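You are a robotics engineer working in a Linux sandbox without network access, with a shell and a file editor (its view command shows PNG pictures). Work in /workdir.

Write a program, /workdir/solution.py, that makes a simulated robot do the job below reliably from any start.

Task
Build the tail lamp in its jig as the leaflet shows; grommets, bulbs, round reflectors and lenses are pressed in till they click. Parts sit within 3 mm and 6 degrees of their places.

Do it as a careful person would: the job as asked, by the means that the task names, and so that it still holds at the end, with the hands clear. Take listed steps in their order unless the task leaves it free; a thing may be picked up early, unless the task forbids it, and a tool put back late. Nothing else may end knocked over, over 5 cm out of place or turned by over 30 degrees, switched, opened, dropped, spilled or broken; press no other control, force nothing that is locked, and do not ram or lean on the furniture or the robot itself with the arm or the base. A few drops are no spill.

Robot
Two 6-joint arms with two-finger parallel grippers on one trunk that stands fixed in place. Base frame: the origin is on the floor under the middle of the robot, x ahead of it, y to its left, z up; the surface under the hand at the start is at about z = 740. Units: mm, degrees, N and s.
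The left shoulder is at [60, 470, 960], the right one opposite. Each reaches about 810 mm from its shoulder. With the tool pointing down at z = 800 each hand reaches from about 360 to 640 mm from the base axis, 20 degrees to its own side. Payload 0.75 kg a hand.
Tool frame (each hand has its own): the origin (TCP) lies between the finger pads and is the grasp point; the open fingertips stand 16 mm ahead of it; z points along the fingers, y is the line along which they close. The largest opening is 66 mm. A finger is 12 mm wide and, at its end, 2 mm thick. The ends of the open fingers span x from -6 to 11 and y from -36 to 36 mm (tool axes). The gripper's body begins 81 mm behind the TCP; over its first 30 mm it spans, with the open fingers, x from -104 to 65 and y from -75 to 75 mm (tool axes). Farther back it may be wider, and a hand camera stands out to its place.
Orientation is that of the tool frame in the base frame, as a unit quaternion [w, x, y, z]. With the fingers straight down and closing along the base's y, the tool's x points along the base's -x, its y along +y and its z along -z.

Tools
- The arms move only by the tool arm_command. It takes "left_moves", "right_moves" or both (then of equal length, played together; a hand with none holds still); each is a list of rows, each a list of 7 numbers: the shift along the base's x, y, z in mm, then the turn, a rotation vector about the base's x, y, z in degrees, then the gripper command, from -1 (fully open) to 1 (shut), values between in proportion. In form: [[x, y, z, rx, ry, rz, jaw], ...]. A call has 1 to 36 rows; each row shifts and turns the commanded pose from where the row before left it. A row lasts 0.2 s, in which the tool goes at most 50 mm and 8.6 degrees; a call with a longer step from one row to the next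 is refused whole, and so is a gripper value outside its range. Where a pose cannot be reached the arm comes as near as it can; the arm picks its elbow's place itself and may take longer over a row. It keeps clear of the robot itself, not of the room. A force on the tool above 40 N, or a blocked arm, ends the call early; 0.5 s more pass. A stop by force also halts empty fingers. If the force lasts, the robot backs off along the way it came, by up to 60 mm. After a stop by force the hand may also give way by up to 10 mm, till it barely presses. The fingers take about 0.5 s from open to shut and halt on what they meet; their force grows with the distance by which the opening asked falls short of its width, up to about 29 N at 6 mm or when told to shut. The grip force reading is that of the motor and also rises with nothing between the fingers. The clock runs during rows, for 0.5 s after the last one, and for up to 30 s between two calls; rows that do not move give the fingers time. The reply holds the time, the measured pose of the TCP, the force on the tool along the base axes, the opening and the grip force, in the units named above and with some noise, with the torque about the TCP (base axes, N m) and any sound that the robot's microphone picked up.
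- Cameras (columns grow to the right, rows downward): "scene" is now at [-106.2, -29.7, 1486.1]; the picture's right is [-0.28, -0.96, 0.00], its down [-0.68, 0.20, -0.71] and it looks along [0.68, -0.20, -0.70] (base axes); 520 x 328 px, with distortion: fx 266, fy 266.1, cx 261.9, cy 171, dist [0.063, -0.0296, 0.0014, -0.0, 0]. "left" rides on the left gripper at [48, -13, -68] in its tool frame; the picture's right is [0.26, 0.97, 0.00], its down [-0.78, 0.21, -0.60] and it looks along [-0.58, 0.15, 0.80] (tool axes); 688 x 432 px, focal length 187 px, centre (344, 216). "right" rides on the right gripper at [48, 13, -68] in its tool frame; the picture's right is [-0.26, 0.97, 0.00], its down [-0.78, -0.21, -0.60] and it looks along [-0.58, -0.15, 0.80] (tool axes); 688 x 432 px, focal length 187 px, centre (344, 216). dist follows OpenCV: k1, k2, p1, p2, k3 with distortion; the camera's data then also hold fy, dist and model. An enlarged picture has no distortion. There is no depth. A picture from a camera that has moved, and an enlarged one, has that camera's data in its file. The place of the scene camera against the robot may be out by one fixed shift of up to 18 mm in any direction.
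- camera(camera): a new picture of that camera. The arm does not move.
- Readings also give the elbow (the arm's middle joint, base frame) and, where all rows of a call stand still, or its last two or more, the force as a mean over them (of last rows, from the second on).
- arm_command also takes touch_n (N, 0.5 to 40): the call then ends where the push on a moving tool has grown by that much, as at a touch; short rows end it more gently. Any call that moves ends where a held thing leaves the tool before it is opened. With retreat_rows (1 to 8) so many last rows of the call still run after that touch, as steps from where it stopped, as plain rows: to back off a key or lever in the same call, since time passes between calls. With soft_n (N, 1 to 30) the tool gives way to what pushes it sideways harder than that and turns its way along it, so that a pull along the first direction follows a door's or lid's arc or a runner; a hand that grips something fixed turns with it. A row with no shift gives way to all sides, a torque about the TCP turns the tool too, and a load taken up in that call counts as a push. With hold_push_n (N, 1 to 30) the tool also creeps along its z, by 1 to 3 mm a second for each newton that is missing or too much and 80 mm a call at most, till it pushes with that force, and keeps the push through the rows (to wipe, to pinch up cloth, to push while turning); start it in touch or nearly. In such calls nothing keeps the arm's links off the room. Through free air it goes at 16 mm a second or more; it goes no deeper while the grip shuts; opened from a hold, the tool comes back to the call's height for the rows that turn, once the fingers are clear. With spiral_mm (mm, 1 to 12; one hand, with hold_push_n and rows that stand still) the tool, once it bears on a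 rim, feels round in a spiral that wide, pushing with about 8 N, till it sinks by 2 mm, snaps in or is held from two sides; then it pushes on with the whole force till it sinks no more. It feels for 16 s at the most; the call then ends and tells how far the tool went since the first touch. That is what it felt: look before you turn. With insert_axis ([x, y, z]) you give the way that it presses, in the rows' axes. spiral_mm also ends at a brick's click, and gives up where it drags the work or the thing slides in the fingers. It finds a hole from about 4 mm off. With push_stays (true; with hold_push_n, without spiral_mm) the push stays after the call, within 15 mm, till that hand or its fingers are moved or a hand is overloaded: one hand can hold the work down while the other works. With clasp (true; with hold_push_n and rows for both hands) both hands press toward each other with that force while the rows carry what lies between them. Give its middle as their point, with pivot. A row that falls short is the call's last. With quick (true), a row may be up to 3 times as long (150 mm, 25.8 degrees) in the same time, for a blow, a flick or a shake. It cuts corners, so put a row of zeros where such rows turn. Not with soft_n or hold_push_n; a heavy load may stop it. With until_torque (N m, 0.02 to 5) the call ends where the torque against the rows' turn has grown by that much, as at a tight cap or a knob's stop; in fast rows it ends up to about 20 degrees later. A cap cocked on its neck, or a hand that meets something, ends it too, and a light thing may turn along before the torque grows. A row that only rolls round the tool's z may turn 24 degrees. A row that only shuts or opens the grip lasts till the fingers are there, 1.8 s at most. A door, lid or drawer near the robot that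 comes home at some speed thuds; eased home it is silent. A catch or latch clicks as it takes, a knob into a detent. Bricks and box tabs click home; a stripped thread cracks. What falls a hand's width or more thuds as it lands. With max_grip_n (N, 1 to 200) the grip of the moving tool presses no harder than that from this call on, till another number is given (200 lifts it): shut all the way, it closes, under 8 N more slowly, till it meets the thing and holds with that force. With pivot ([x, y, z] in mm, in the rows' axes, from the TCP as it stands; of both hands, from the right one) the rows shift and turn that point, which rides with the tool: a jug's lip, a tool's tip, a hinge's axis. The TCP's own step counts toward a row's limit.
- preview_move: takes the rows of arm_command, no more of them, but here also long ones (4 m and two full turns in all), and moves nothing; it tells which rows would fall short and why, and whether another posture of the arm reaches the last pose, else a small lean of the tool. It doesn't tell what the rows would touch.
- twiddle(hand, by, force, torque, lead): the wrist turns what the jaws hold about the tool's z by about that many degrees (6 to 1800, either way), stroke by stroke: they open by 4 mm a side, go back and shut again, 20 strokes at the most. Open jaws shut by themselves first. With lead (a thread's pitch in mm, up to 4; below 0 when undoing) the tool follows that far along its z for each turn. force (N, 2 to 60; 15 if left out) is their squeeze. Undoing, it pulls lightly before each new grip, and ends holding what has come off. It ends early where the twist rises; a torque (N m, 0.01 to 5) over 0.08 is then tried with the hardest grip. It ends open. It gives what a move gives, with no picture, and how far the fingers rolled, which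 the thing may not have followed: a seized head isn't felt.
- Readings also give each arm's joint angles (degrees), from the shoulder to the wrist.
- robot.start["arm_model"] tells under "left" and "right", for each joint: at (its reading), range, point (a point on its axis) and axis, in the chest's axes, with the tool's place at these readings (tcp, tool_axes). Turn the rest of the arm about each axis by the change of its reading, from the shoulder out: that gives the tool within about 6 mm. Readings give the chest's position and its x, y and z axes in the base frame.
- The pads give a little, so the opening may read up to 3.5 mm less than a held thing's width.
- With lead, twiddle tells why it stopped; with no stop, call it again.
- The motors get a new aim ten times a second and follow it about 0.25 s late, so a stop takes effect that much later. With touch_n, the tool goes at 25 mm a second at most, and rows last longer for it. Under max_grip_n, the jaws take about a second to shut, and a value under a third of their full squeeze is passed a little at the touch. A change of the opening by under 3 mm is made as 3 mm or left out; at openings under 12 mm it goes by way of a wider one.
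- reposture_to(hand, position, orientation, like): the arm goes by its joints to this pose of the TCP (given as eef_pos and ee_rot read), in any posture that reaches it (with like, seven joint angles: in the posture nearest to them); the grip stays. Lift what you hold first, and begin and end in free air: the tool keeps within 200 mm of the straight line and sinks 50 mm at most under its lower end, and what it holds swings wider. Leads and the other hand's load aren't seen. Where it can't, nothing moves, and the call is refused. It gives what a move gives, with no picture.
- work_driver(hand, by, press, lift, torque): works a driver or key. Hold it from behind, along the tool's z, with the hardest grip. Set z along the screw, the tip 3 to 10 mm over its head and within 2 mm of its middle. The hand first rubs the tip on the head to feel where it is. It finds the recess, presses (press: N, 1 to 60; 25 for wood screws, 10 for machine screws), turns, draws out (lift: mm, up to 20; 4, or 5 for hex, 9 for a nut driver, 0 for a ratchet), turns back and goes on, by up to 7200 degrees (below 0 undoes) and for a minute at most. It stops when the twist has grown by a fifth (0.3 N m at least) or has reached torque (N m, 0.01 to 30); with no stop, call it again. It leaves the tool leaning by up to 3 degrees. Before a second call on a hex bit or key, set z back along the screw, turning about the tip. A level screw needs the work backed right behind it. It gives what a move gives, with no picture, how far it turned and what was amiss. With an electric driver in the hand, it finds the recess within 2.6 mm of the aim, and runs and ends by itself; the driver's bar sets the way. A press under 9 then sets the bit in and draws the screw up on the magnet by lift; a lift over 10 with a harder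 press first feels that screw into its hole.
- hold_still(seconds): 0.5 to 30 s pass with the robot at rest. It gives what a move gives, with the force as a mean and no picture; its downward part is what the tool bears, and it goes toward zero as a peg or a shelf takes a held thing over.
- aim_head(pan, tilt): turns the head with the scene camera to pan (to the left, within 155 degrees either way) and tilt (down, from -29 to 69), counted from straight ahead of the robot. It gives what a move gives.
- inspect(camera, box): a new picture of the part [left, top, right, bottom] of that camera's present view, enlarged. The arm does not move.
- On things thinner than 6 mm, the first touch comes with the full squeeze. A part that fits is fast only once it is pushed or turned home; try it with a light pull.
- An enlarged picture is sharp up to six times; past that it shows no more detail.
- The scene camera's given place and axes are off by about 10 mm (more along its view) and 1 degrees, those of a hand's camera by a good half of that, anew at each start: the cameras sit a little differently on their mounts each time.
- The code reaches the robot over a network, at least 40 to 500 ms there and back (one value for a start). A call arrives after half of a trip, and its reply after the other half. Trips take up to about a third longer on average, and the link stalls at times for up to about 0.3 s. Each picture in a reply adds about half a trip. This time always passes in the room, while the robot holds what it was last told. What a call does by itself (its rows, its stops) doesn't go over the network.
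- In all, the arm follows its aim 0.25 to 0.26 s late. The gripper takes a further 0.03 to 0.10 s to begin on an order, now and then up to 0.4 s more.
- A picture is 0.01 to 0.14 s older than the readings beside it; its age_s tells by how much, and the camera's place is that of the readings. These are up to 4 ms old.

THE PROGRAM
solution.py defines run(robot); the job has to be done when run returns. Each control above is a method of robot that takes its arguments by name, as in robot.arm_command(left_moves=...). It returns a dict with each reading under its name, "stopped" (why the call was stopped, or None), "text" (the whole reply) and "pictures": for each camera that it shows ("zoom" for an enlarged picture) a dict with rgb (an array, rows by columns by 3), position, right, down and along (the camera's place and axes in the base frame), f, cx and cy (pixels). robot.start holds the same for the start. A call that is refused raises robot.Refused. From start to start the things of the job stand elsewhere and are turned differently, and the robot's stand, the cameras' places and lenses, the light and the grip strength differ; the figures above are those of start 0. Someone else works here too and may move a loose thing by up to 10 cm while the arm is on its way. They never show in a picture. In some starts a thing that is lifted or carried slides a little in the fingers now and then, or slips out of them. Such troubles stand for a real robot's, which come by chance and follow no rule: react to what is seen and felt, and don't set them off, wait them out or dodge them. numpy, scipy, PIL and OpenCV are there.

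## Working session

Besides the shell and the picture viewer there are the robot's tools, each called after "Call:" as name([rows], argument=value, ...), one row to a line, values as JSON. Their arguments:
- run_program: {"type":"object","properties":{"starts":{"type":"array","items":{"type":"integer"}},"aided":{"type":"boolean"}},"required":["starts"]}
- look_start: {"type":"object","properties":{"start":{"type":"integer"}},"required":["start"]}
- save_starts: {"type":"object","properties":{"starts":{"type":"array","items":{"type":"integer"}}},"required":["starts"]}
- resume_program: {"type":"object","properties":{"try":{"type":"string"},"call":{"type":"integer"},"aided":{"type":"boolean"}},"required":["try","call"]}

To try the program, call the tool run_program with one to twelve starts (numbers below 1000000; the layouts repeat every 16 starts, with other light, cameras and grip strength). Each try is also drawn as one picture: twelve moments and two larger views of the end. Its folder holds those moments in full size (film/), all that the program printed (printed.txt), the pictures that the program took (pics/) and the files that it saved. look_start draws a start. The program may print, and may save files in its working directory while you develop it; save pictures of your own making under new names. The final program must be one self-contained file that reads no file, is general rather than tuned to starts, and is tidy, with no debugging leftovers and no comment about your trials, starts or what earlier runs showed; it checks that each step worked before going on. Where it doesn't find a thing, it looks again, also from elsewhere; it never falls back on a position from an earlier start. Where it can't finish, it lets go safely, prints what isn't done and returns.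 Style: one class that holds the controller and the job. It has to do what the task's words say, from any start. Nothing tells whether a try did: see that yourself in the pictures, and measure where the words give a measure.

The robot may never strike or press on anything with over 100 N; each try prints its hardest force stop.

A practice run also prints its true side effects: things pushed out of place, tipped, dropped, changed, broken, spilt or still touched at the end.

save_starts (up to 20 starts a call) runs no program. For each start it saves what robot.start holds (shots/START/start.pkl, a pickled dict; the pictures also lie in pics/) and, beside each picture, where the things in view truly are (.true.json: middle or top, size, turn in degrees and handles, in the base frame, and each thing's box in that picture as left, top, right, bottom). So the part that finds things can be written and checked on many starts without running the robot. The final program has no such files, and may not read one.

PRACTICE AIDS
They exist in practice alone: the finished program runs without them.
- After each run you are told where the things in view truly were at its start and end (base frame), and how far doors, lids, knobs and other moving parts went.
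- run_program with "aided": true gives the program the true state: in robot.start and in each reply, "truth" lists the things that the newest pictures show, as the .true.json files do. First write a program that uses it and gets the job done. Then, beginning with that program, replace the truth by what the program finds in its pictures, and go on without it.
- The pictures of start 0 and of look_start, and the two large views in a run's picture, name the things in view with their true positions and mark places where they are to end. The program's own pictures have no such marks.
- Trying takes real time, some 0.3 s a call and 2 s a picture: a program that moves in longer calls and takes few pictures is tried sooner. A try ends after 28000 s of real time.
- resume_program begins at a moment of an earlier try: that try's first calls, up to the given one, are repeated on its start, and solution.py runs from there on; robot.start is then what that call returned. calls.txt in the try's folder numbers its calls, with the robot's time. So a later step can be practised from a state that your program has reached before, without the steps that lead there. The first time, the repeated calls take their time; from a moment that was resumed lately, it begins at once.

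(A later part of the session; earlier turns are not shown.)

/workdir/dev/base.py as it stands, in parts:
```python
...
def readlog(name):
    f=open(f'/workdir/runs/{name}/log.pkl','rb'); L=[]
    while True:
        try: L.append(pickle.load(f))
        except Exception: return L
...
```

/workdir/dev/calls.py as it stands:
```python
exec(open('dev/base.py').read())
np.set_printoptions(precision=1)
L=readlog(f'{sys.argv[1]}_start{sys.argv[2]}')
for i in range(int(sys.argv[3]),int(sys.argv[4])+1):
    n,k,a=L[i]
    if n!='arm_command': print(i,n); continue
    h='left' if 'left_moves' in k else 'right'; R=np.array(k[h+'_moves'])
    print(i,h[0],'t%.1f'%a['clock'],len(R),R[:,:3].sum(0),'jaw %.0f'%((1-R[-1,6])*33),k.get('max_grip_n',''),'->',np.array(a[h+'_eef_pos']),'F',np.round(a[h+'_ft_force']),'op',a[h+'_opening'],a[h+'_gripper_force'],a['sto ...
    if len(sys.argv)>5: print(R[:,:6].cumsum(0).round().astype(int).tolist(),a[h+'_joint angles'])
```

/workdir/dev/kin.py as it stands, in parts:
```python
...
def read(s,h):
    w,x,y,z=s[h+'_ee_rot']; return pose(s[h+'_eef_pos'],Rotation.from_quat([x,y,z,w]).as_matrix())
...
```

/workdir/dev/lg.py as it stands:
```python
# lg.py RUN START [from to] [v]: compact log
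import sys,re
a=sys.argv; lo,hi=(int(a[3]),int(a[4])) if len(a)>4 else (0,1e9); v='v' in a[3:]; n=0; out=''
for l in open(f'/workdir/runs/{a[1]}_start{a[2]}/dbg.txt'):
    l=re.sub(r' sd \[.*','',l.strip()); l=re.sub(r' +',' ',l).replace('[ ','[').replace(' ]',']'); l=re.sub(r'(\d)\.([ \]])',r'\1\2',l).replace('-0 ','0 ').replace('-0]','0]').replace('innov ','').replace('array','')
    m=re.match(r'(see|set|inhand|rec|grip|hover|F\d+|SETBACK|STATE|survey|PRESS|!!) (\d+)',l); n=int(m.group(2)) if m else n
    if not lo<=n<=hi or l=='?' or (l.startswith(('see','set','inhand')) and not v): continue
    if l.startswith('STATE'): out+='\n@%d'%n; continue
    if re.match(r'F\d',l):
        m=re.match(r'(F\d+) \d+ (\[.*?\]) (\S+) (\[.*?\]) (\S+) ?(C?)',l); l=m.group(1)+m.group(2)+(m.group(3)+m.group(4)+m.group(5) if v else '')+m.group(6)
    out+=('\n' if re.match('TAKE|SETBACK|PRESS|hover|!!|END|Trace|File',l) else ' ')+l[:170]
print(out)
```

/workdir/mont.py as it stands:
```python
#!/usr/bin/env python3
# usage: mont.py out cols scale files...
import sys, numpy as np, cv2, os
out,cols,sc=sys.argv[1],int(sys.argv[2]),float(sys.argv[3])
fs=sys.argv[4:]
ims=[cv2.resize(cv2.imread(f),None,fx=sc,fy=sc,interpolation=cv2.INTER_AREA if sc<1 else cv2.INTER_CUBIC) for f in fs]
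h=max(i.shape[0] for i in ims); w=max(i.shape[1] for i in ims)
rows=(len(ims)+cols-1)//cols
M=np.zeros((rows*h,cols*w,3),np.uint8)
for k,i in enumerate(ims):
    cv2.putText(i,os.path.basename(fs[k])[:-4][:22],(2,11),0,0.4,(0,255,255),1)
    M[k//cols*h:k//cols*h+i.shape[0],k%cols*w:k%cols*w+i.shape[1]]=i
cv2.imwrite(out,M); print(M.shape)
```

View /tmp/m.png

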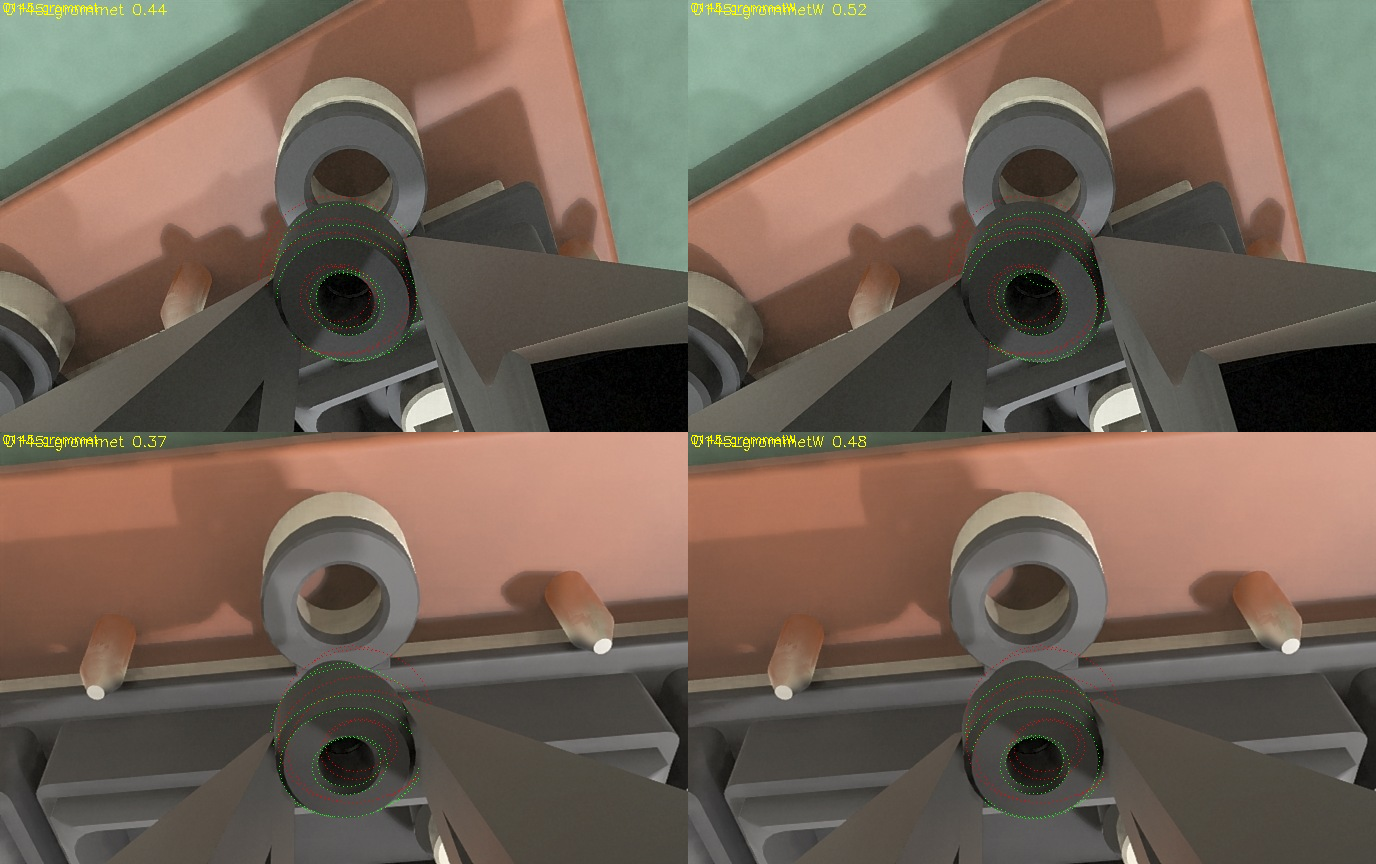

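```bash
cd /workdir && python3 dev/lg.py 023 8 | sed -E 's/\[-?[0-9.]+ -?[0-9.]+ (-?[0-9.]+)\]( F|C| DONE|$)/:\1\2/g' | cut -c1-260 | awk '/^hover/{h++; if(h>3) next} !/^hover/{h=0} {print}' | head -90
```

```text
 survey 11 missing ['white bulb'] grip 41 51.9 32.8 F16:756.3 F16:756.8 F16:757.4 F16:757.4 F16:757.6 F16:757.8 F17:758.1 F16:758.4 F16:758.7 F16:758.8 F16:759.1 F16:759.1 F16:759.3
@58 EXAM housing [486 193 763] lean 0 cost 1.4 left e[-3.9 1.4 0.2] yaw 99/99 tilt 0/0
TAKE housing left cost 1.3 gtilt 30 slant 30 seat [0 0] stop None grip 70 55.4 33.1
hover 82 :14 F3:4.1 F5:3.6 F8:3.3 F10:3.2 DONE housing tries 1 t=199 [-0.2 0.4 0.3] e[-3 1.3 0.3] yaw 178/178 tilt 0/0
@93 EXAM grommet [374 -450 757] lean 0 cost -0.1 right rec 96 grommet sc 0.74 m 1.07 lean 1 moved :0
TAKE grommet right cost -0.1 gtilt 7 slant 7 seat [-92 48] stop None grip 102 18.3 15.4
hover 109 :10.7 F3:5.2 F5:5 F8:1.8
PRESS 118 [0 0.4 1] 0.3 F4:784.5 F10:784.1 F16:783.8 F22:783.4C DONE grommet tries 1 C t=264 [0 0 0] ?
@126 EXAM grommet [304 -554 757] lean 1 cost -0.1 right rec 128 grommet sc 0.75 m 1.15 lean 1 moved :0.2
TAKE grommet right cost -0.1 gtilt 7 slant 8 seat [0 48] stop None grip 134 17.8 15.7
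hover 141 :10.7 F3:5.3 F5:4.7 F8:3.5
hover 148 :10.9 F3:3.5 F5:2.1 F8:1.8
PRESS 157 [0 0.3 1.4] 0.5 F4:784.4 F10:784.3 F16:784.2 F22:784.1 F26:784.1 F30:783.1C DONE grommet tries 2 C t=336 [0 0 0] ?
@167 EXAM grommet [307 -465 757] lean 0 cost 0.0 right rec 169 grommet sc 0.73 m 1.09 lean 0 moved :0.1
TAKE grommet right cost 0.0 gtilt 23 slant 22 seat [92 48] stop None grip 175 18.0 15.3
hover 184 :10.6 F3:4.6 F5:4.1 F8:3.7
hover 193 :9.5 F3:6.6 F5:6.4 F8:5.9
hover 202 :11.2 F3:6.9 F5:6.4 F8:5.9
PRESS 256 [0.2 0 1.1] 0.4 F4:786.1 F10:785.7 F16:784.9C DONE grommet tries 10 C t=488 [0 0 0] ?
@264 EXAM collar [455 -356 761] lean 0 cost 0.2 right rec 266 collar sc 0.60 m 0.86 lean 0 moved [-1.1 0.3 0.1] e[-2.3 1.7 0] tilt 0/0
TAKE collar right cost -0.0 gtilt 7 slant 7 seat [0 48] stop None grip 274 11.4 32.5
hover 283 :16.4 F3:12 F5:8 F8:7.5 F10:3.4 F14:1.2 DONE collar tries 1 t=536 [0.2 0 0.4] e[-3.1 2.2 0.6] tilt 0/0
@294 EXAM collar [260 -336 761] lean 1 cost 0.2 right rec 296 collar sc 0.61 m 0.66 lean 1 moved [0.6 -0.4 0.1] e[-0.8 0.7 -0.1] tilt 1/0
TAKE collar right cost 0.0 gtilt 23 slant 23 seat [92 48] stop None grip 303 11.9 32.7
hover 313 :17.1 F3:13.3 F5:9.7 F8:4.4 F10:2.7 F14:1 DONE collar tries 1 t=585 [0 0.2 0] e[-2.3 2.2 0.2] tilt 1/0
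@324 EXAM collar [259 -428 761] lean 0 cost 0.2 right rec 326 collar sc 0.67 m 0.95 lean 0 moved [-0.1 -0.2 0.1] e[-0.9 0.5 0.2] tilt 0/0
TAKE collar right cost 0.2 gtilt -7 slant 7 seat [-92 48] stop None grip 333 11.9 32.7
hover 342 :16.7 F3:10.5 F5:7.9 F8:3.5 F10:0.6 F14:0.3 DONE collar tries 1 t=632 [0.3 0.2 -0.7] e[-2.4 1.1 -0.7] tilt 0/0
@353 EXAM bowl [539 -470 762] lean 1 cost -0.1 right rec 355 bowl sc 0.70 m 0.87 lean 0 moved [-1.2 -0.2 0.3] e[-1.5 1.8 0.7] tilt 0/0
TAKE bowl right cost -0.1 gtilt 7 slant 7 seat [-92 0] stop None grip 363 40.5 33.9
hover 370 :10.8 F3:4.9 F5:1.3 F8:1.2 F10:1.2 DONE bowl tries 1 t=683 [-0.1 0.4 0.7] e[-2.3 1.7 0.7] tilt 1/0
@380 EXAM bowl [535 -316 762] lean 0 cost -0.1 right rec 382 bowl sc 0.71 m 0.86 lean 1 moved [-1.1 0.4 0.1] e[-2.4 2.2 0.1] tilt 1/0
TAKE bowl right cost -0.1 gtilt 15 slant 14 seat [92 0] stop None grip 389 40.7 33.3
hover 399 :10.9 F3:4.1 F5:1.4 F8:1.5 F10:1.5 DONE bowl tries 1 t=734 [-0.1 -0.2 0.7] e[-2.2 1.9 1] tilt 1/0
@409 EXAM bowl [537 -402 762] lean 0 cost -0.0 right rec 411 bowl sc 0.67 m 0.86 lean 0 moved [-0.9 0.5 0.1] e[-1.6 2.1 0.3] tilt 0/0
TAKE bowl right cost -0.0 gtilt 7 slant 7 seat [27 0] stop None grip 416 40.5 32.6
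hover 422 :11 F3:9.1 F5:9.1 F8:9
hover 426 :9.1 F3:4.1 F5:1.5 F8:1.2 F10:1.2 DONE bowl tries 2 t=788 [0.1 0 0.9] e[-2.1 1.5 1] tilt 1/0
@436 EXAM bowl [505 -537 762] lean 0 cost -0.0 right rec 439 bowl sc 0.75 m 0.89 lean 0 moved [-1.6 0.1 0.2] e[-1.3 1.6 0.4] tilt 0/0
TAKE bowl right cost -0.0 gtilt 7 slant 7 seat [-27 0] stop None grip 444 40.3 33.0
hover 453 :11.1 F3:8.8 F5:8.7 F8:8.6
hover 460 :10 F3:9 F5:4.5 F8:1.2 F10:1.1 DONE bowl tries 2 t=854 [0.2 0.1 0.3] e[-1.7 1.5 0.4] tilt 1/0
@470 EXAM white bulb [430 -466 770] lean 0 cost -0.1 right rec 472 white bulb sc 0.74 m 0.69 lean 1 moved [-1 2.1 0] e[-0.6 2.2 -1.6] yaw 1/90 tilt 2/0
TAKE white bulb right cost -0.1 gtilt 15 slant 13 seat [27 0] stop None grip 480 18.5 32.7
hover 489 :14.6 F3:11 F5:11 F8:10.9
hover 494 :13.4 F3:10.8 F5:10.7 F8:10.7
hover 501 :14.5 F3:11 F5:11 F8:11
SETBACK 560 the white bulb does not go in F2[429.2 -463.4 780] survey 578 missing ['white bulb']
@578 EXAM white bulb [431 -466 771] lean 1 cost -0.1 right rec 580 white bulb sc 0.72 m 0.62 lean 1 moved [-0.7 0.8 -1.1] e[0.6 1 -1.8] yaw 10/89 tilt 1/0
TAKE white bulb right cost -0.1 gtilt 15 slant 14 seat [27 0] stop None grip 585 18.3 32.9
hover 592 :13.9 F3:11.2 F5:11.2 F8:11.1
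hover 599 :11.7 F3:11.3 F5:11.1 F8:11.2
hover 608 :15 F3:11.6 F5:11.8 F8:11.6
SETBACK 668 the white bulb does not go in F2[431.2 -466.6 780.2] survey 687 missing ['white bulb']
@687 EXAM white bulb [433 -468 767] lean 4 cost -0.1 right rec 689 white bulb sc 0.89 m 1.00 lean 1 moved [-0.7 0.3 2.8] e[1.7 -1.8 -1.7] yaw 45/90 tilt 1/0
TAKE white bulb right cost -0.1 gtilt 15 slant 14 seat [27 0] stop None grip 696 18.7 33.3
hover 703 :13.5 F3:11.1 F5:11.1 F8:11
hover 708 :12.7 F3:10.8 F5:10.8 F8:10.8
hover 716 :15.2 F3:10.8 F5:10.9 F8:10.8
SETBACK 775 the white bulb does not go in F2[431.5 -467.4 778.9] survey 793 missing ['white bulb']
@793 EXAM white bulb [432 -468 771] lean 1 cost -0.1 right rec 795 white bulb sc 0.75 m 0.64 lean 1 moved [-1 1 -0.4] e[0.6 -1.4 -1.8] yaw 2/92 tilt 1/0
TAKE white bulb right cost -0.1 gtilt 15 slant 14 seat [27 0] stop None grip 801 18.3 32.9
hover 808 :14.3 F3:11.5 F5:11.4 F8:11.3
hover 813 :14 F3:11.6 F5:11.6 F8:11.5
hover 822 :12.2 F3:11.4 F5:11.3 F8:11.1
SETBACK 891 the white bulb does not go in F2[431.3 -467.7 788.9] survey 910 missing []
@910 EXAM white bulb [432 -468 782] lean 5 cost 6.1 right rec 912 white bulb sc 0.43 m 0.29 lean 1 moved [-7.2 10.6 -12.1] rec 914 white bulb sc 0.59 m 0.63 lean 1 moved [4.6 13.4 -12.2] e[6.2 8.3 -11.4] yaw 103/93 tilt 4/0
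TAKE white bulb right cost -0.1 gtilt 15 slant 11 seat [27 0] stop None grip 922 18.3 32.8
hover 932 :12.8 F3:8.8 F5:8.7 F8:8.6 F10:8.5 F14:8.4 F18:0.9C DONE white bulb tries 1 C t=1617 [0 0 0] e[3.2 0.4 -20.9] yaw 178/178 tilt 0/3
@941 EXAM white bulb [350 -424 759] lean 84 cost 6.2 right rec 943 white bulb sc 0.25 m 0.01 lean 1 moved [15.2 -16.4 10.7] rec 945 white bulb sc 0.31 m -0.30 lean 93 moved :0.3
SETBACK 945 the white bulb is not where it was seen survey 955 missing ['white bulb']
@955 survey 963 missing ['white bulb'] rec 966 white bulb sc 0.18 m -0.02 lean 0 moved [82.2 86.3 10.7] rec 966 white bulb sc 0.30 m 0.05 lean 86 moved [-22.2 213.1 -9.1] rec 966 white bulb sc 0.22 m -0.02 lean 92 moved [18.1 146.8 -8.8] rec 966 white bulb sc 
SETBACK 988 the white bulb is not where it was seen survey 998 missing []
@998 EXAM white bulb [419 -273 750] lean 89 cost 9.2 right rec 1000 white bulb sc 0.35 m -0.02 lean 92 moved [6.8 -19.4 9.2] rec 1002 white bulb sc 0.22 m -0.08 lean 95 moved :1.1
SETBACK 1002 the white bulb is not where it was seen survey 1012 missing ['white bulb']
@1012 survey 1020 missing ['white bulb'] rec 1023 white bulb sc 0.22 m -0.12 lean 1 moved [1.4 -86 20] rec 1023 white bulb sc 0.40 m 0.22 lean 1 moved [-40.1 -80.5 20] rec 1023 white bulb sc 0.31 m -0.17 lean 1 moved [-38 -156.7 19.9] rec 1023 white bulb sc 0.
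!! 1030 stopped in row 9 (right hand): the force on the tool passed its limit at 42 N (the readings are from after the stop); the commanded pose is now the measured one N
SETBACK 1030 the right arm was stopped: stopped in row 9 (right hand): the force on the tool passed its limit at 42 N (the readings are from after the stop); the commande survey 1040 missing []
@1040 EXAM white bulb [420 -273 748] lean 82 cost inf right rec 1042 white bulb sc 0.20 m -0.24 lean 1 moved [-4.7 -9.1 13.3] rec 1044 white bulb sc 0.19 m -0.10 lean 95 moved :3.4
SETBACK 1044 the white bulb is not where it was seen survey 1054 missing ['white bulb']
@1054 survey 1062 missing ['white bulb'] rec 1065 white bulb sc 0.35 m 0.13 lean 90 moved [-25.3 -72.3 11.2] rec 1065 white bulb sc 0.17 m -0.05 lean 1 moved [13.6 -77.4 22.3] rec 1065 white bulb sc 0.30 m 0.09 lean 84 moved [-44.2 70.4 2.5] rec 1065 white bul
!! 1066 None thud, thud rec 1068 white bulb sc 0.23 m 0.08 lean 1 moved [-121.1 -475.5 13.3] rec 1068 white bulb sc 0.47 m 0.15 lean 85 moved [51.6 -480.4 2.5] rec 1068 white bulb sc 0.29 m 0.06 lean 1 moved [-26.1 -138.3 22.3] rec 1068 white bulb sc 0.15 m 0.
SETBACK 1073 there is no way to bring the white bulb to its seat survey 1083 missing []
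@1083 EXAM white bulb [419 -274 750] lean 87 cost inf right rec 1085 white bulb sc 0.64 m 0.38 lean 87 moved [-0.8 -0.2 0.6] e[0.3 -2.5 -0.7] yaw 3/4 tilt 87/90
SETBACK 1085 there is no way to bring the white bulb to its seat survey 1095 missing []
@1095 EXAM white bulb [418 -273 750] lean 87 cost inf right rec 1097 white bulb sc 0.63 m 0.39 lean 87 moved [-0.8 -0.4 0.5] e[0.1 -2.6 -0.5] yaw 2/4 tilt 87/90
SETBACK 1097 there is no way to bring the white bulb to its seat survey 1107 missing []
@1107 EXAM white bulb [418 -274 750] lean 87 cost inf right rec 1109 white bulb sc 0.64 m 0.40 lean 89 moved [-0.6 -0.7 0.3] e[-0.8 -3.4 0.6] yaw 3/4 tilt 89/90
SETBACK 1109 there is no way to bring the white bulb to its seat
@1111
```

```bash
cd /workdir && python3 dev/lg.py 023 2 | grep -E 'bulb' | cut -c1-200 | grep -E 'EXAM|DONE|TAKE'; ls runs/023_start8/o | grep -E '^04[789].*bulb' | tr '\n' ' '; ls runs/023_start2/o | grep -E 'bulb.jpg' | tr '\n' ' '; ls runs/023_start8/pics | head -5
```

```text
@640 EXAM white bulb [514 -473 771] lean 1 cost -0.1 right rec 642 white bulb sc 0.63 m 0.53 lean 0 moved [1.4 -2.4 -0.6] e[3.8 -1.7 0] yaw 30/50 tilt 0/0
TAKE white bulb right cost -0.1 gtilt 15 slant 15 seat [27 0] stop None grip 651 18.2 33.2
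@745 EXAM white bulb [517 -475 771] lean 9 cost -0.1 right rec 747 white bulb sc 0.63 m 0.56 lean 0 moved [0.4 -1.3 -1] e[4.2 -1.3 0.1] yaw 30/41 tilt 0/0
TAKE white bulb right cost -0.1 gtilt 15 slant 15 seat [27 0] stop None grip 752 18.5 33.2
PRESS 800 [0.1 -0.1 0.7] 0.2 F4[427.5 -54.3 822.6] F10[426.7 -55.1 822.2] F16[426.5 -56 821.3]C DONE white bulb tries 5 C t=1444 [0 0 0] e[2.9 -1.1 -0.3] yaw 177/176 tilt 0/0
@808 EXAM white bulb [455 -357 769] lean 1 cost -0.1 right rec 810 white bulb sc 0.63 m 0.56 lean 1 moved [-0.3 -0.3 1] e[3.9 -1.1 0] yaw 91/90 tilt 1/0
TAKE white bulb right cost -0.1 gtilt 15 slant 14 seat [-27 0] stop None grip 815 18.5 32.8
hover 824 [0.5 -0.7 13.4] F3[0.5 -0.6 8.3] F5[0.2 -0.6 3.7] F8[0.5 -0.4 1.9] F10[0.6 -0.4 1.7] F14[0.7 -0.5 0.6]C DONE white bulb tries 1 C t=1499 [0 0 0] e[2.9 -0.7 -0.5] yaw 176/176 tilt 0/0
@832 EXAM amber bulb [508 -606 762] lean 1 cost -0.0 right rec 834 amber bulb sc 0.62 m 0.65 lean 1 moved [0.5 0 -0.8] e[4.1 0.5 -0.3] yaw 109/105 tilt 1/0
TAKE amber bulb right cost -0.1 gtilt 15 slant 14 seat [92 0] stop None grip 839 18.2 33.5
hover 848 [0.1 0.4 13.9] F3[-0.2 -2 9.4] F5[-0.2 -1.8 8.5] F8[0 -1.7 8] F10[-0.2 -2.8 2.3] F14[0.4 -3 1.3] F18[0.5 -2.4 0.8]C DONE amber bulb tries 1 C t=1546 [0 0 0] e[2.6 0 -0.1] yaw 177/176 tilt 0/
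@857 EXAM amber bulb [364 -517 772] lean 6 cost -0.0 right rec 859 amber bulb sc 0.63 m 0.18 lean 1 moved [1.3 -2.8 -1.4] rec 861 amber bulb sc 0.57 m 0.74 lean 1 moved [-0.3 -2.5 -1.4] e[4.1 -1.8 -0.
TAKE amber bulb right cost -0.1 gtilt 15 slant 14 seat [-92 0] stop None grip 867 18.2 32.2
hover 875 [0 -0.2 13.7] F3[0 -0.4 8.6] F5[0.2 -0.2 7.9] F8[0.7 -0.3 4.9] F10[0.6 -1.1 0.8] F14[1.2 -1.3 -0.3]C DONE amber bulb tries 1 C t=1603 [0 0 0] e[2 -0.6 -0.7] yaw 176/175 tilt 0/0
0472_Rwhitebulb.jpg 0472_bulbtray.jpg 0474_whitebulb.jpg 0474_whitebulbW.jpg 0483_whitebulb.jpg 0483_whitebulbW.jpg 0485_whitebulb.jpg 0485_whitebulbW.jpg 0499_whitebulb.jpg 0499_whitebulbW.jpg 0642_Rwhitebulb.jpg 0644_whitebulb.jpg 0654_whitebulb.jpg 0657_whitebulb.jpg 0670_whitebulb.jpg 0682_whitebulb.jpg 0693_whitebulb.jpg 0707_whitebulb.jpg 0719_whitebulb.jpg 0730_whitebulb.jpg 0747_Rwhitebulb.jpg 0749_whitebulb.jpg 0755_whitebulb.jpg 0757_whitebulb.jpg 0772_whitebulb.jpg 0785_whitebulb.jpg 0796_whitebulb.jpg 0800_whitebulb.jpg 0810_Rwhitebulb.jpg 0812_whitebulb.jpg 0819_whitebulb.jpg 0822_whitebulb.jpg 0834_Ramberbulb.jpg 0836_amberbulb.jpg 0842_amberbulb.jpg 0844_amberbulb.jpg 0859_Ramberbulb.jpg 0861_Ramberbulb.jpg 0863_amberbulb.jpg 0871_amberbulb.jpg 0874_amberbulb.jpg 000_left.json
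000_left.png
000_right.json
000_right.png
000_scene.json
```

```bash
cd /workdir && ./mont.py /tmp/m.png 3 0.75 runs/023_start2/o/0642_Rwhitebulb.jpg runs/023_start2/o/0654_whitebulb.jpg runs/023_start2/o/0834_Ramberbulb.jpg runs/023_start2/o/0842_amberbulb.jpg runs/023_start8/o/0472_Rwhitebulb.jpg runs/023_start8/o/0483_whitebulb.jpg runs/023_start8/o/0912_Rwhitebulb.jpg runs/023_start8/o/0914_Rwhitebulb.jpg runs/023_start8/o/1085_Rwhitebulb.jpg
```

```text
(972, 1548, 3)
```

View /tmp/m.png

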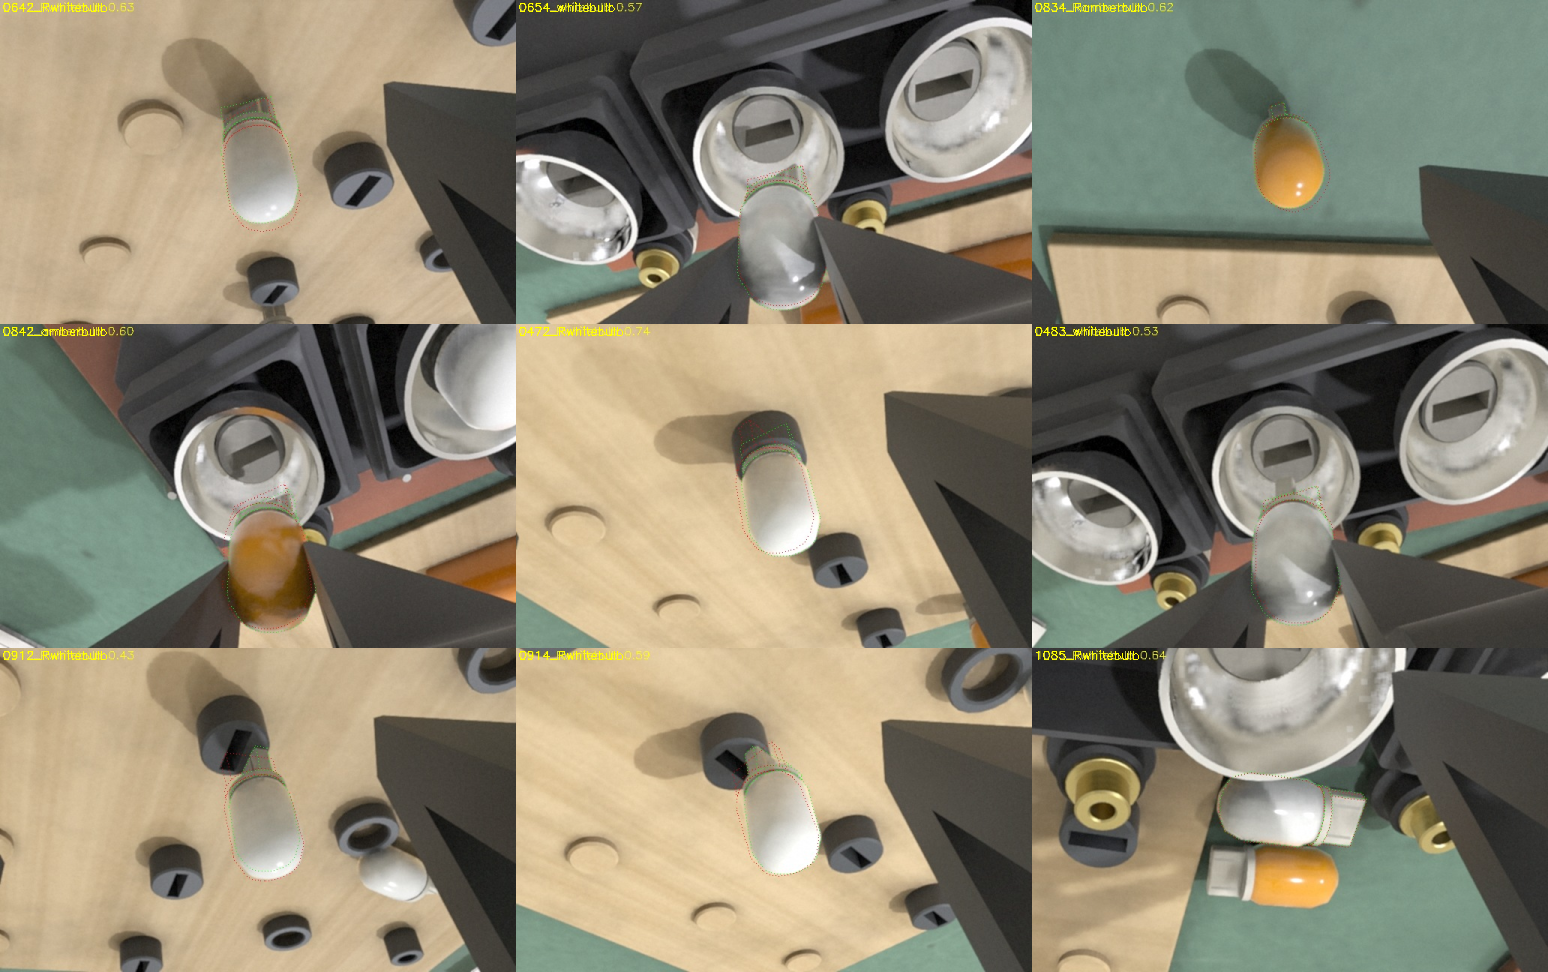

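```bash
cd /workdir && cat dev/base.py dev/t4.py dev/t6.py all.sh dev/replay.py; cat > /tmp/a.py <<'E'
exec(open('dev/base.py').read())
import glob
for run in ['019_start10','023_start2']:
    L=readlog(run)
    for n,k,a in L[::-1]:
        if a.get('truth'):
            print(run,[(t['name'],t['centre'],t.get('yaw'),t.get('size')) for t in a['truth'] if 'lens' in t['name'] or 'housing' in t['name']]); break
for run in ['016_start10','017_start10','018_start10','019_start10','021_start2','021_start7','021_start8']:
    L=readlog(run); o=[]
    for n,k,a in L:
        if 'max_grip_n' in k:
            h='left' if 'left_moves' in k else 'right'
            if k[h+'_moves'][-1][6]==1 and 15<a[h+'_opening']<24: o.append((k['max_grip_n'],a[h+'_opening'],a[h+'_gripper_force']))
    print(run,o)
E
python3 /tmp/a.py; python3 dev/calls.py 023 7 291 291 v
```

```text
import sys,glob,json,pickle,time,os
os.environ.setdefault('OMP_NUM_THREADS','1'); os.environ.setdefault('OPENBLAS_NUM_THREADS','1')
open('/tmp/_sol%d.py'%os.getpid(),'w').write(SRC:=''.join(open(f).read() for f in sorted(glob.glob('/workdir/src/*.py'))))
exec(compile(SRC,'/tmp/_sol%d.py'%os.getpid(),'exec'))
sys.path.insert(0,'/workdir')
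from ortho import load
np.set_printoptions(precision=2,suppress=True,linewidth=170)
def campose(p):
    U,_,Vt=np.linalg.svd(np.c_[p['right'],p['down'],p['along']]); return pose(p['position'],U@Vt)
def oldsurvey(i):
    d=glob.glob(f'/workdir/runs/00[567]_start{i}')[0]
    return [load(f) for f in sorted(glob.glob(d+'/pics/*zoom.png'))],pickle.load(open(d+'/truth.pkl','rb'))
def draw(view,bodies,sc=1,img=None,step=3,gamma=.75):
    img=cv2.resize((255*(view.rgb/255)**gamma).astype('u1'),None,fx=sc,fy=sc,interpolation=cv2.INTER_CUBIC) if img is None else img
    cols=[(0,255,0),(0,255,255),(255,0,255),(255,255,0)]
    for k,(m,T) in enumerate(bodies):
        P,D,_=outline(view,m,T,bodies[:k]+bodies[k+1:],step=step/sc)
        uv=((project(view,apply(T,P))+.5)*sc).astype(int); img[uv[:,1],uv[:,0]]=cols[k%4]
    return img
def sheet(I,cols,name='v/a.png',sc=1):
    I=[cv2.resize(i,None,fx=sc,fy=sc,interpolation=cv2.INTER_AREA) for i in I]
    h=max(i.shape[0] for i in I); w=max(i.shape[1] for i in I); M=np.zeros((-(-len(I)//cols)*h,cols*w,3),'u1')
    for k,i in enumerate(I): M[k//cols*h:k//cols*h+i.shape[0],k%cols*w:k%cols*w+i.shape[1]]=i
    cv2.imwrite(name,M[:,:,::-1])
def readlog(name):
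    f=open(f'/workdir/runs/{name}/log.pkl','rb'); L=[]
    while True:
        try: L.append(pickle.load(f))
        except Exception: return L
def readpose(a,h):
    w,x,y,z=a[h+'_ee_rot']; return pose(a[h+'_eef_pos'],Rotation.from_quat([x,y,z,w]).as_matrix())
exec(open('dev/base.py').read())
N={'lamp jig':'jig','lamp housing':'housing','reflector bowl':'bowl','steel collar':'collar','round reflector':'reflector'}
for i in map(int,sys.argv[1:]):
    tiles,tr=oldsurvey(i); b=LampBuilder(Record(start=pickle.load(open(f'shots/{i}/start.pkl','rb')))); b.head.T=campose(tiles[0]); t0=time.time()
    v=make_view(b.head,*stitch(tiles)); b.take_stock(v)
    j=tr[0]; b.fuse(None,b.jig,pose(j['centre'])@turn(z=j['yaw'])@pose(-b.jig.model.centre),np.diag([4,4,0,0,0,4.]))
    out=[]
    for t in tr:
        n=N.get(t['name'],t['name']); c=[x for x in b.known() if x.name==n]
        if n not in KINDS or not c: continue
        x=min(c,key=lambda x:norm(b.middle(x)-t['centre'])); W=b.world(x); P=apply(W,x.model.points); d=b.middle(x)-t['centre']; dt=lean(W)-t['tilt']
        s=x.model.symmetry; dy=((bearing(W[:,0])-t['yaw']+180/s)%(360/s)-180/s) if s and t['tilt']<10 else 0
        if norm(d)>8 or abs(dt)>8 or abs(dy)>8: out.append('%s%s d%s tilt %d/%d dy %d sc %.2f'%(n,t['centre'][:2],d.round(),lean(W),t['tilt'],dy,x.fit.score))
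    print(i,'%.0fs'%(time.time()-t0),'missing',[x.name for x in b.things if not x.found],'low',['%s %.2f %.2f'%(x.name,x.fit.score,x.fit.merit) for x in b.known() if x.fit.merit<.55],*['\n    '+o for o in out],flush=True)
    eye=inv(b.head.T); im=draw(v,[(x.model.shape,eye@b.world(x)) for x in b.known()],step=1.5,gamma=1)
    for x in b.known(): cv2.putText(im,'%s%d/%d'%(x.name[:1],100*x.fit.score,lean(x.T)),tuple(project(v,apply(eye,b.middle(x))).astype(int)+[12,-12]),0,.42,(0,0,255),1)
    cv2.imwrite(f'v/s{i}.png',im[:,:,::-1]); b.robot=None; b.reply={k:x for k,x in b.reply.items() if k!='pictures'}; pickle.dump(b.__dict__,open(f'v/state{i}.pkl','wb'))
exec(open('dev/base.py').read())
def state(i):
    b=LampBuilder(Record(start=pickle.load(open(f'shots/{i}/start.pkl','rb')))); g=b.grasps; b.__dict__.update(pickle.load(open(f'v/state{i}.pkl','rb'))); b.grasps=g; [setattr(t,'model',KINDS[t.name]) for t in b.things]; return b
def tiltof(G): return np.degrees(np.arctan2(-G[2,0],-G[2,2]))
def why(b,part,s):
    r=b.relief(part); flat=[x*0+700 for x in r]; f=lambda r,W,fit=False:b.place_costs(r,part.name,W,fit).min((1,2)).round(1)
    return '\n    %s at %s lean %d: take %s free %s | seat %s %s free %s | places %d'%(part.name,b.middle(part).round(),lean(b.world(part)),f(r,b.world(part)),f(flat,b.world(part)),s.T[:2,3],f(r,b.world(s),True),f(flat,b.world(s),True),len(b.resting_places(r,part)))
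if __name__=='__main__':
  for i in map(int,sys.argv[1:]):
    b=state(i); t0=time.time(); out=[]
    p=b.plan_slide()
    if p: out.append('JIG %s y%d'%(apply(p.goal,[0,0,0])[:2].round(),bearing(p.goal[:,0]))); b.jig.T=p.goal
    for s in b.seats:
        S=[x for x in b.seats if x.name==s.name and not x.part]
        c=[b.plan(p,S) for p in b.loose(s.name)]
        if not c: out.append(s.name+'?'); continue
        p=min(c,key=lambda p:p.cost); s=p.seat
        if p.cost>3.5: out.append(why(b,p.part,s)+' => %s%d%s/%.1f'%(p.arm.hand[0].upper(),tiltof(p.grasp),'*%d'%lean(p.stop) if p.stop is not None else '',p.cost))
        p.part.T,p.part.parent,p.part.seat,s.part=s.T,s.parent,s,p.part
    print(i,*out,flush=True)
#!/bin/bash
cd /workdir; python3 $1 0 1 2 3 4 5 6 7 > /tmp/a.txt 2>&1 & python3 $1 8 9 10 11 12 13 14 15 > /tmp/b.txt 2>&1; wait; cat /tmp/a.txt /tmp/b.txt | sed -E 's/ +/ /g; s/\[ /[/g; s/\.? ?\]/]/g; s/\. / /g'
# replay(run, hook): re-executes a run's own solution.py on its logged replies; hook(globals) may patch it
import tempfile
class Done(BaseException): pass
def replay(run,hook=None,upto=None,src=None):
    d=glob.glob(f'/workdir/runs/{run}*')[0]; L=readlog(os.path.basename(d)); pics=sorted(glob.glob(d+'/pics/*.png'),key=lambda f:int(os.path.basename(f).split('_')[0]))
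    need=sum(len(a['pictures']) for n,k,a in L[1:]); pics=pics[len(pics)-need:]
    class Fake:
        start=L[0][2]; i=0
        def __getattr__(s,name):
            def call(**k):
                s.i+=1
                if s.i>=len(L) or (upto and s.i>upto): raise Done
                n,k0,a=L[s.i]
                if n!=name: print('diverged at',s.i,n,name); raise Done
                a=dict(a,pictures={c:dict(p,rgb=cv2.imread(pics.pop(0))[:,:,::-1].copy()) for c,p in a['pictures'].items()}); return a
            return call
    for p in L[0][2]['pictures'].values(): p['rgb']=np.zeros((432,688,3),'u1')
    os.makedirs('/tmp/rp',exist_ok=True); t=tempfile.mkdtemp(dir='/tmp/rp'); os.chdir(t); G={'__name__':'sol'}; exec(compile(open(src or d+'/solution.py').read(),src or d+'/solution.py','exec'),G)
    if hook: hook(G)
    try: G['run'](Fake())
    except Done: pass
    os.chdir('/workdir'); return t
019_start10 [('lamp housing', [436.0, -49.0, 777.0], -1.0, [248.0, 144.0, 30.0]), ('amber lens', [345.0, -38.0, 803.0], 180.0, [58.0, 56.0, 36.0]), ('red lens', [437.0, -39.0, 803.0], 0.0, [116.0, 56.0, 36.0]), ('amber lens', [316.0, 272.0, 767.0], -114.0, [58.0, 56.0, 36.0])]
023_start2 [('lamp housing', [394.0, -64.0, 777.0], -3.0, [248.0, 144.0, 30.0]), ('amber lens', [487.0, -60.0, 803.0], 177.0, [58.0, 56.0, 36.0]), ('red lens', [395.0, -54.0, 803.0], -3.0, [116.0, 56.0, 36.0]), ('amber lens', [303.0, -49.0, 803.0], -3.0, [58.0, 56.0, 36.0])]
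016_start10 []
017_start10 []
018_start10 []
019_start10 [(200, 18.4, 32.6)]
021_start2 [(8, 19.1, 7.1), (8, 19.5, 5.7), (8, 19.5, 6.9), (8, 19.5, 7.2)]
021_start7 [(8, 19.9, 5.1), (8, 19.6, 6.8), (8, 19.3, 6.5), (8, 19.6, 7.2), (8, 19.6, 6.6), (8, 19.3, 6.5)]
021_start8 [(8, 19.6, 6.5), (8, 19.6, 5.4), (8, 19.4, 7.0), (8, 19.1, 6.3), (200, 16.5, 33.0)]
291 l t546.7 14 [ 380.1   -3.7 -232.1] jaw 66  -> [509.  645.2 885.5] F [-2. -2.  5.] op 64.7 0.0 stopped in row 14 (left hand): the force on the tool passed its limit at 54 N (the readings are from after the stop); the commanded pose is now the measured one 
[[33, 13, -8, 0, -1, -2], [64, 24, -16, -1, -3, -4], [96, 32, -26, -1, -5, -6], [128, 38, -39, -1, -7, -8], [159, 42, -53, -1, -8, -9], [191, 44, -69, -2, -10, -10], [222, 43, -87, -2, -12, -12], [253, 40, -106, -2, -13, -13], [282, 35, -128, -3, -15, -13], [309, 28, -152, -3, -16, -14], [335, 19, -177, -3, -18, -15], [359, 9, -204, -4, -19, -16], [380, -4, -232, -4, -20, -16], [380, -4, -232, -4, -20, -16]] [-25.4, 22.5, 0.0, 94.7, 12.8, 50.6, -44.7]
```

```bash
cd /workdir && ./mont.py /tmp/m.png 1 0.6 runs/023_start7/o/0290_survey.jpg $(ls runs/023_start14/o/*survey.jpg | tail -1)
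```

```text
(760, 1138, 3)
```

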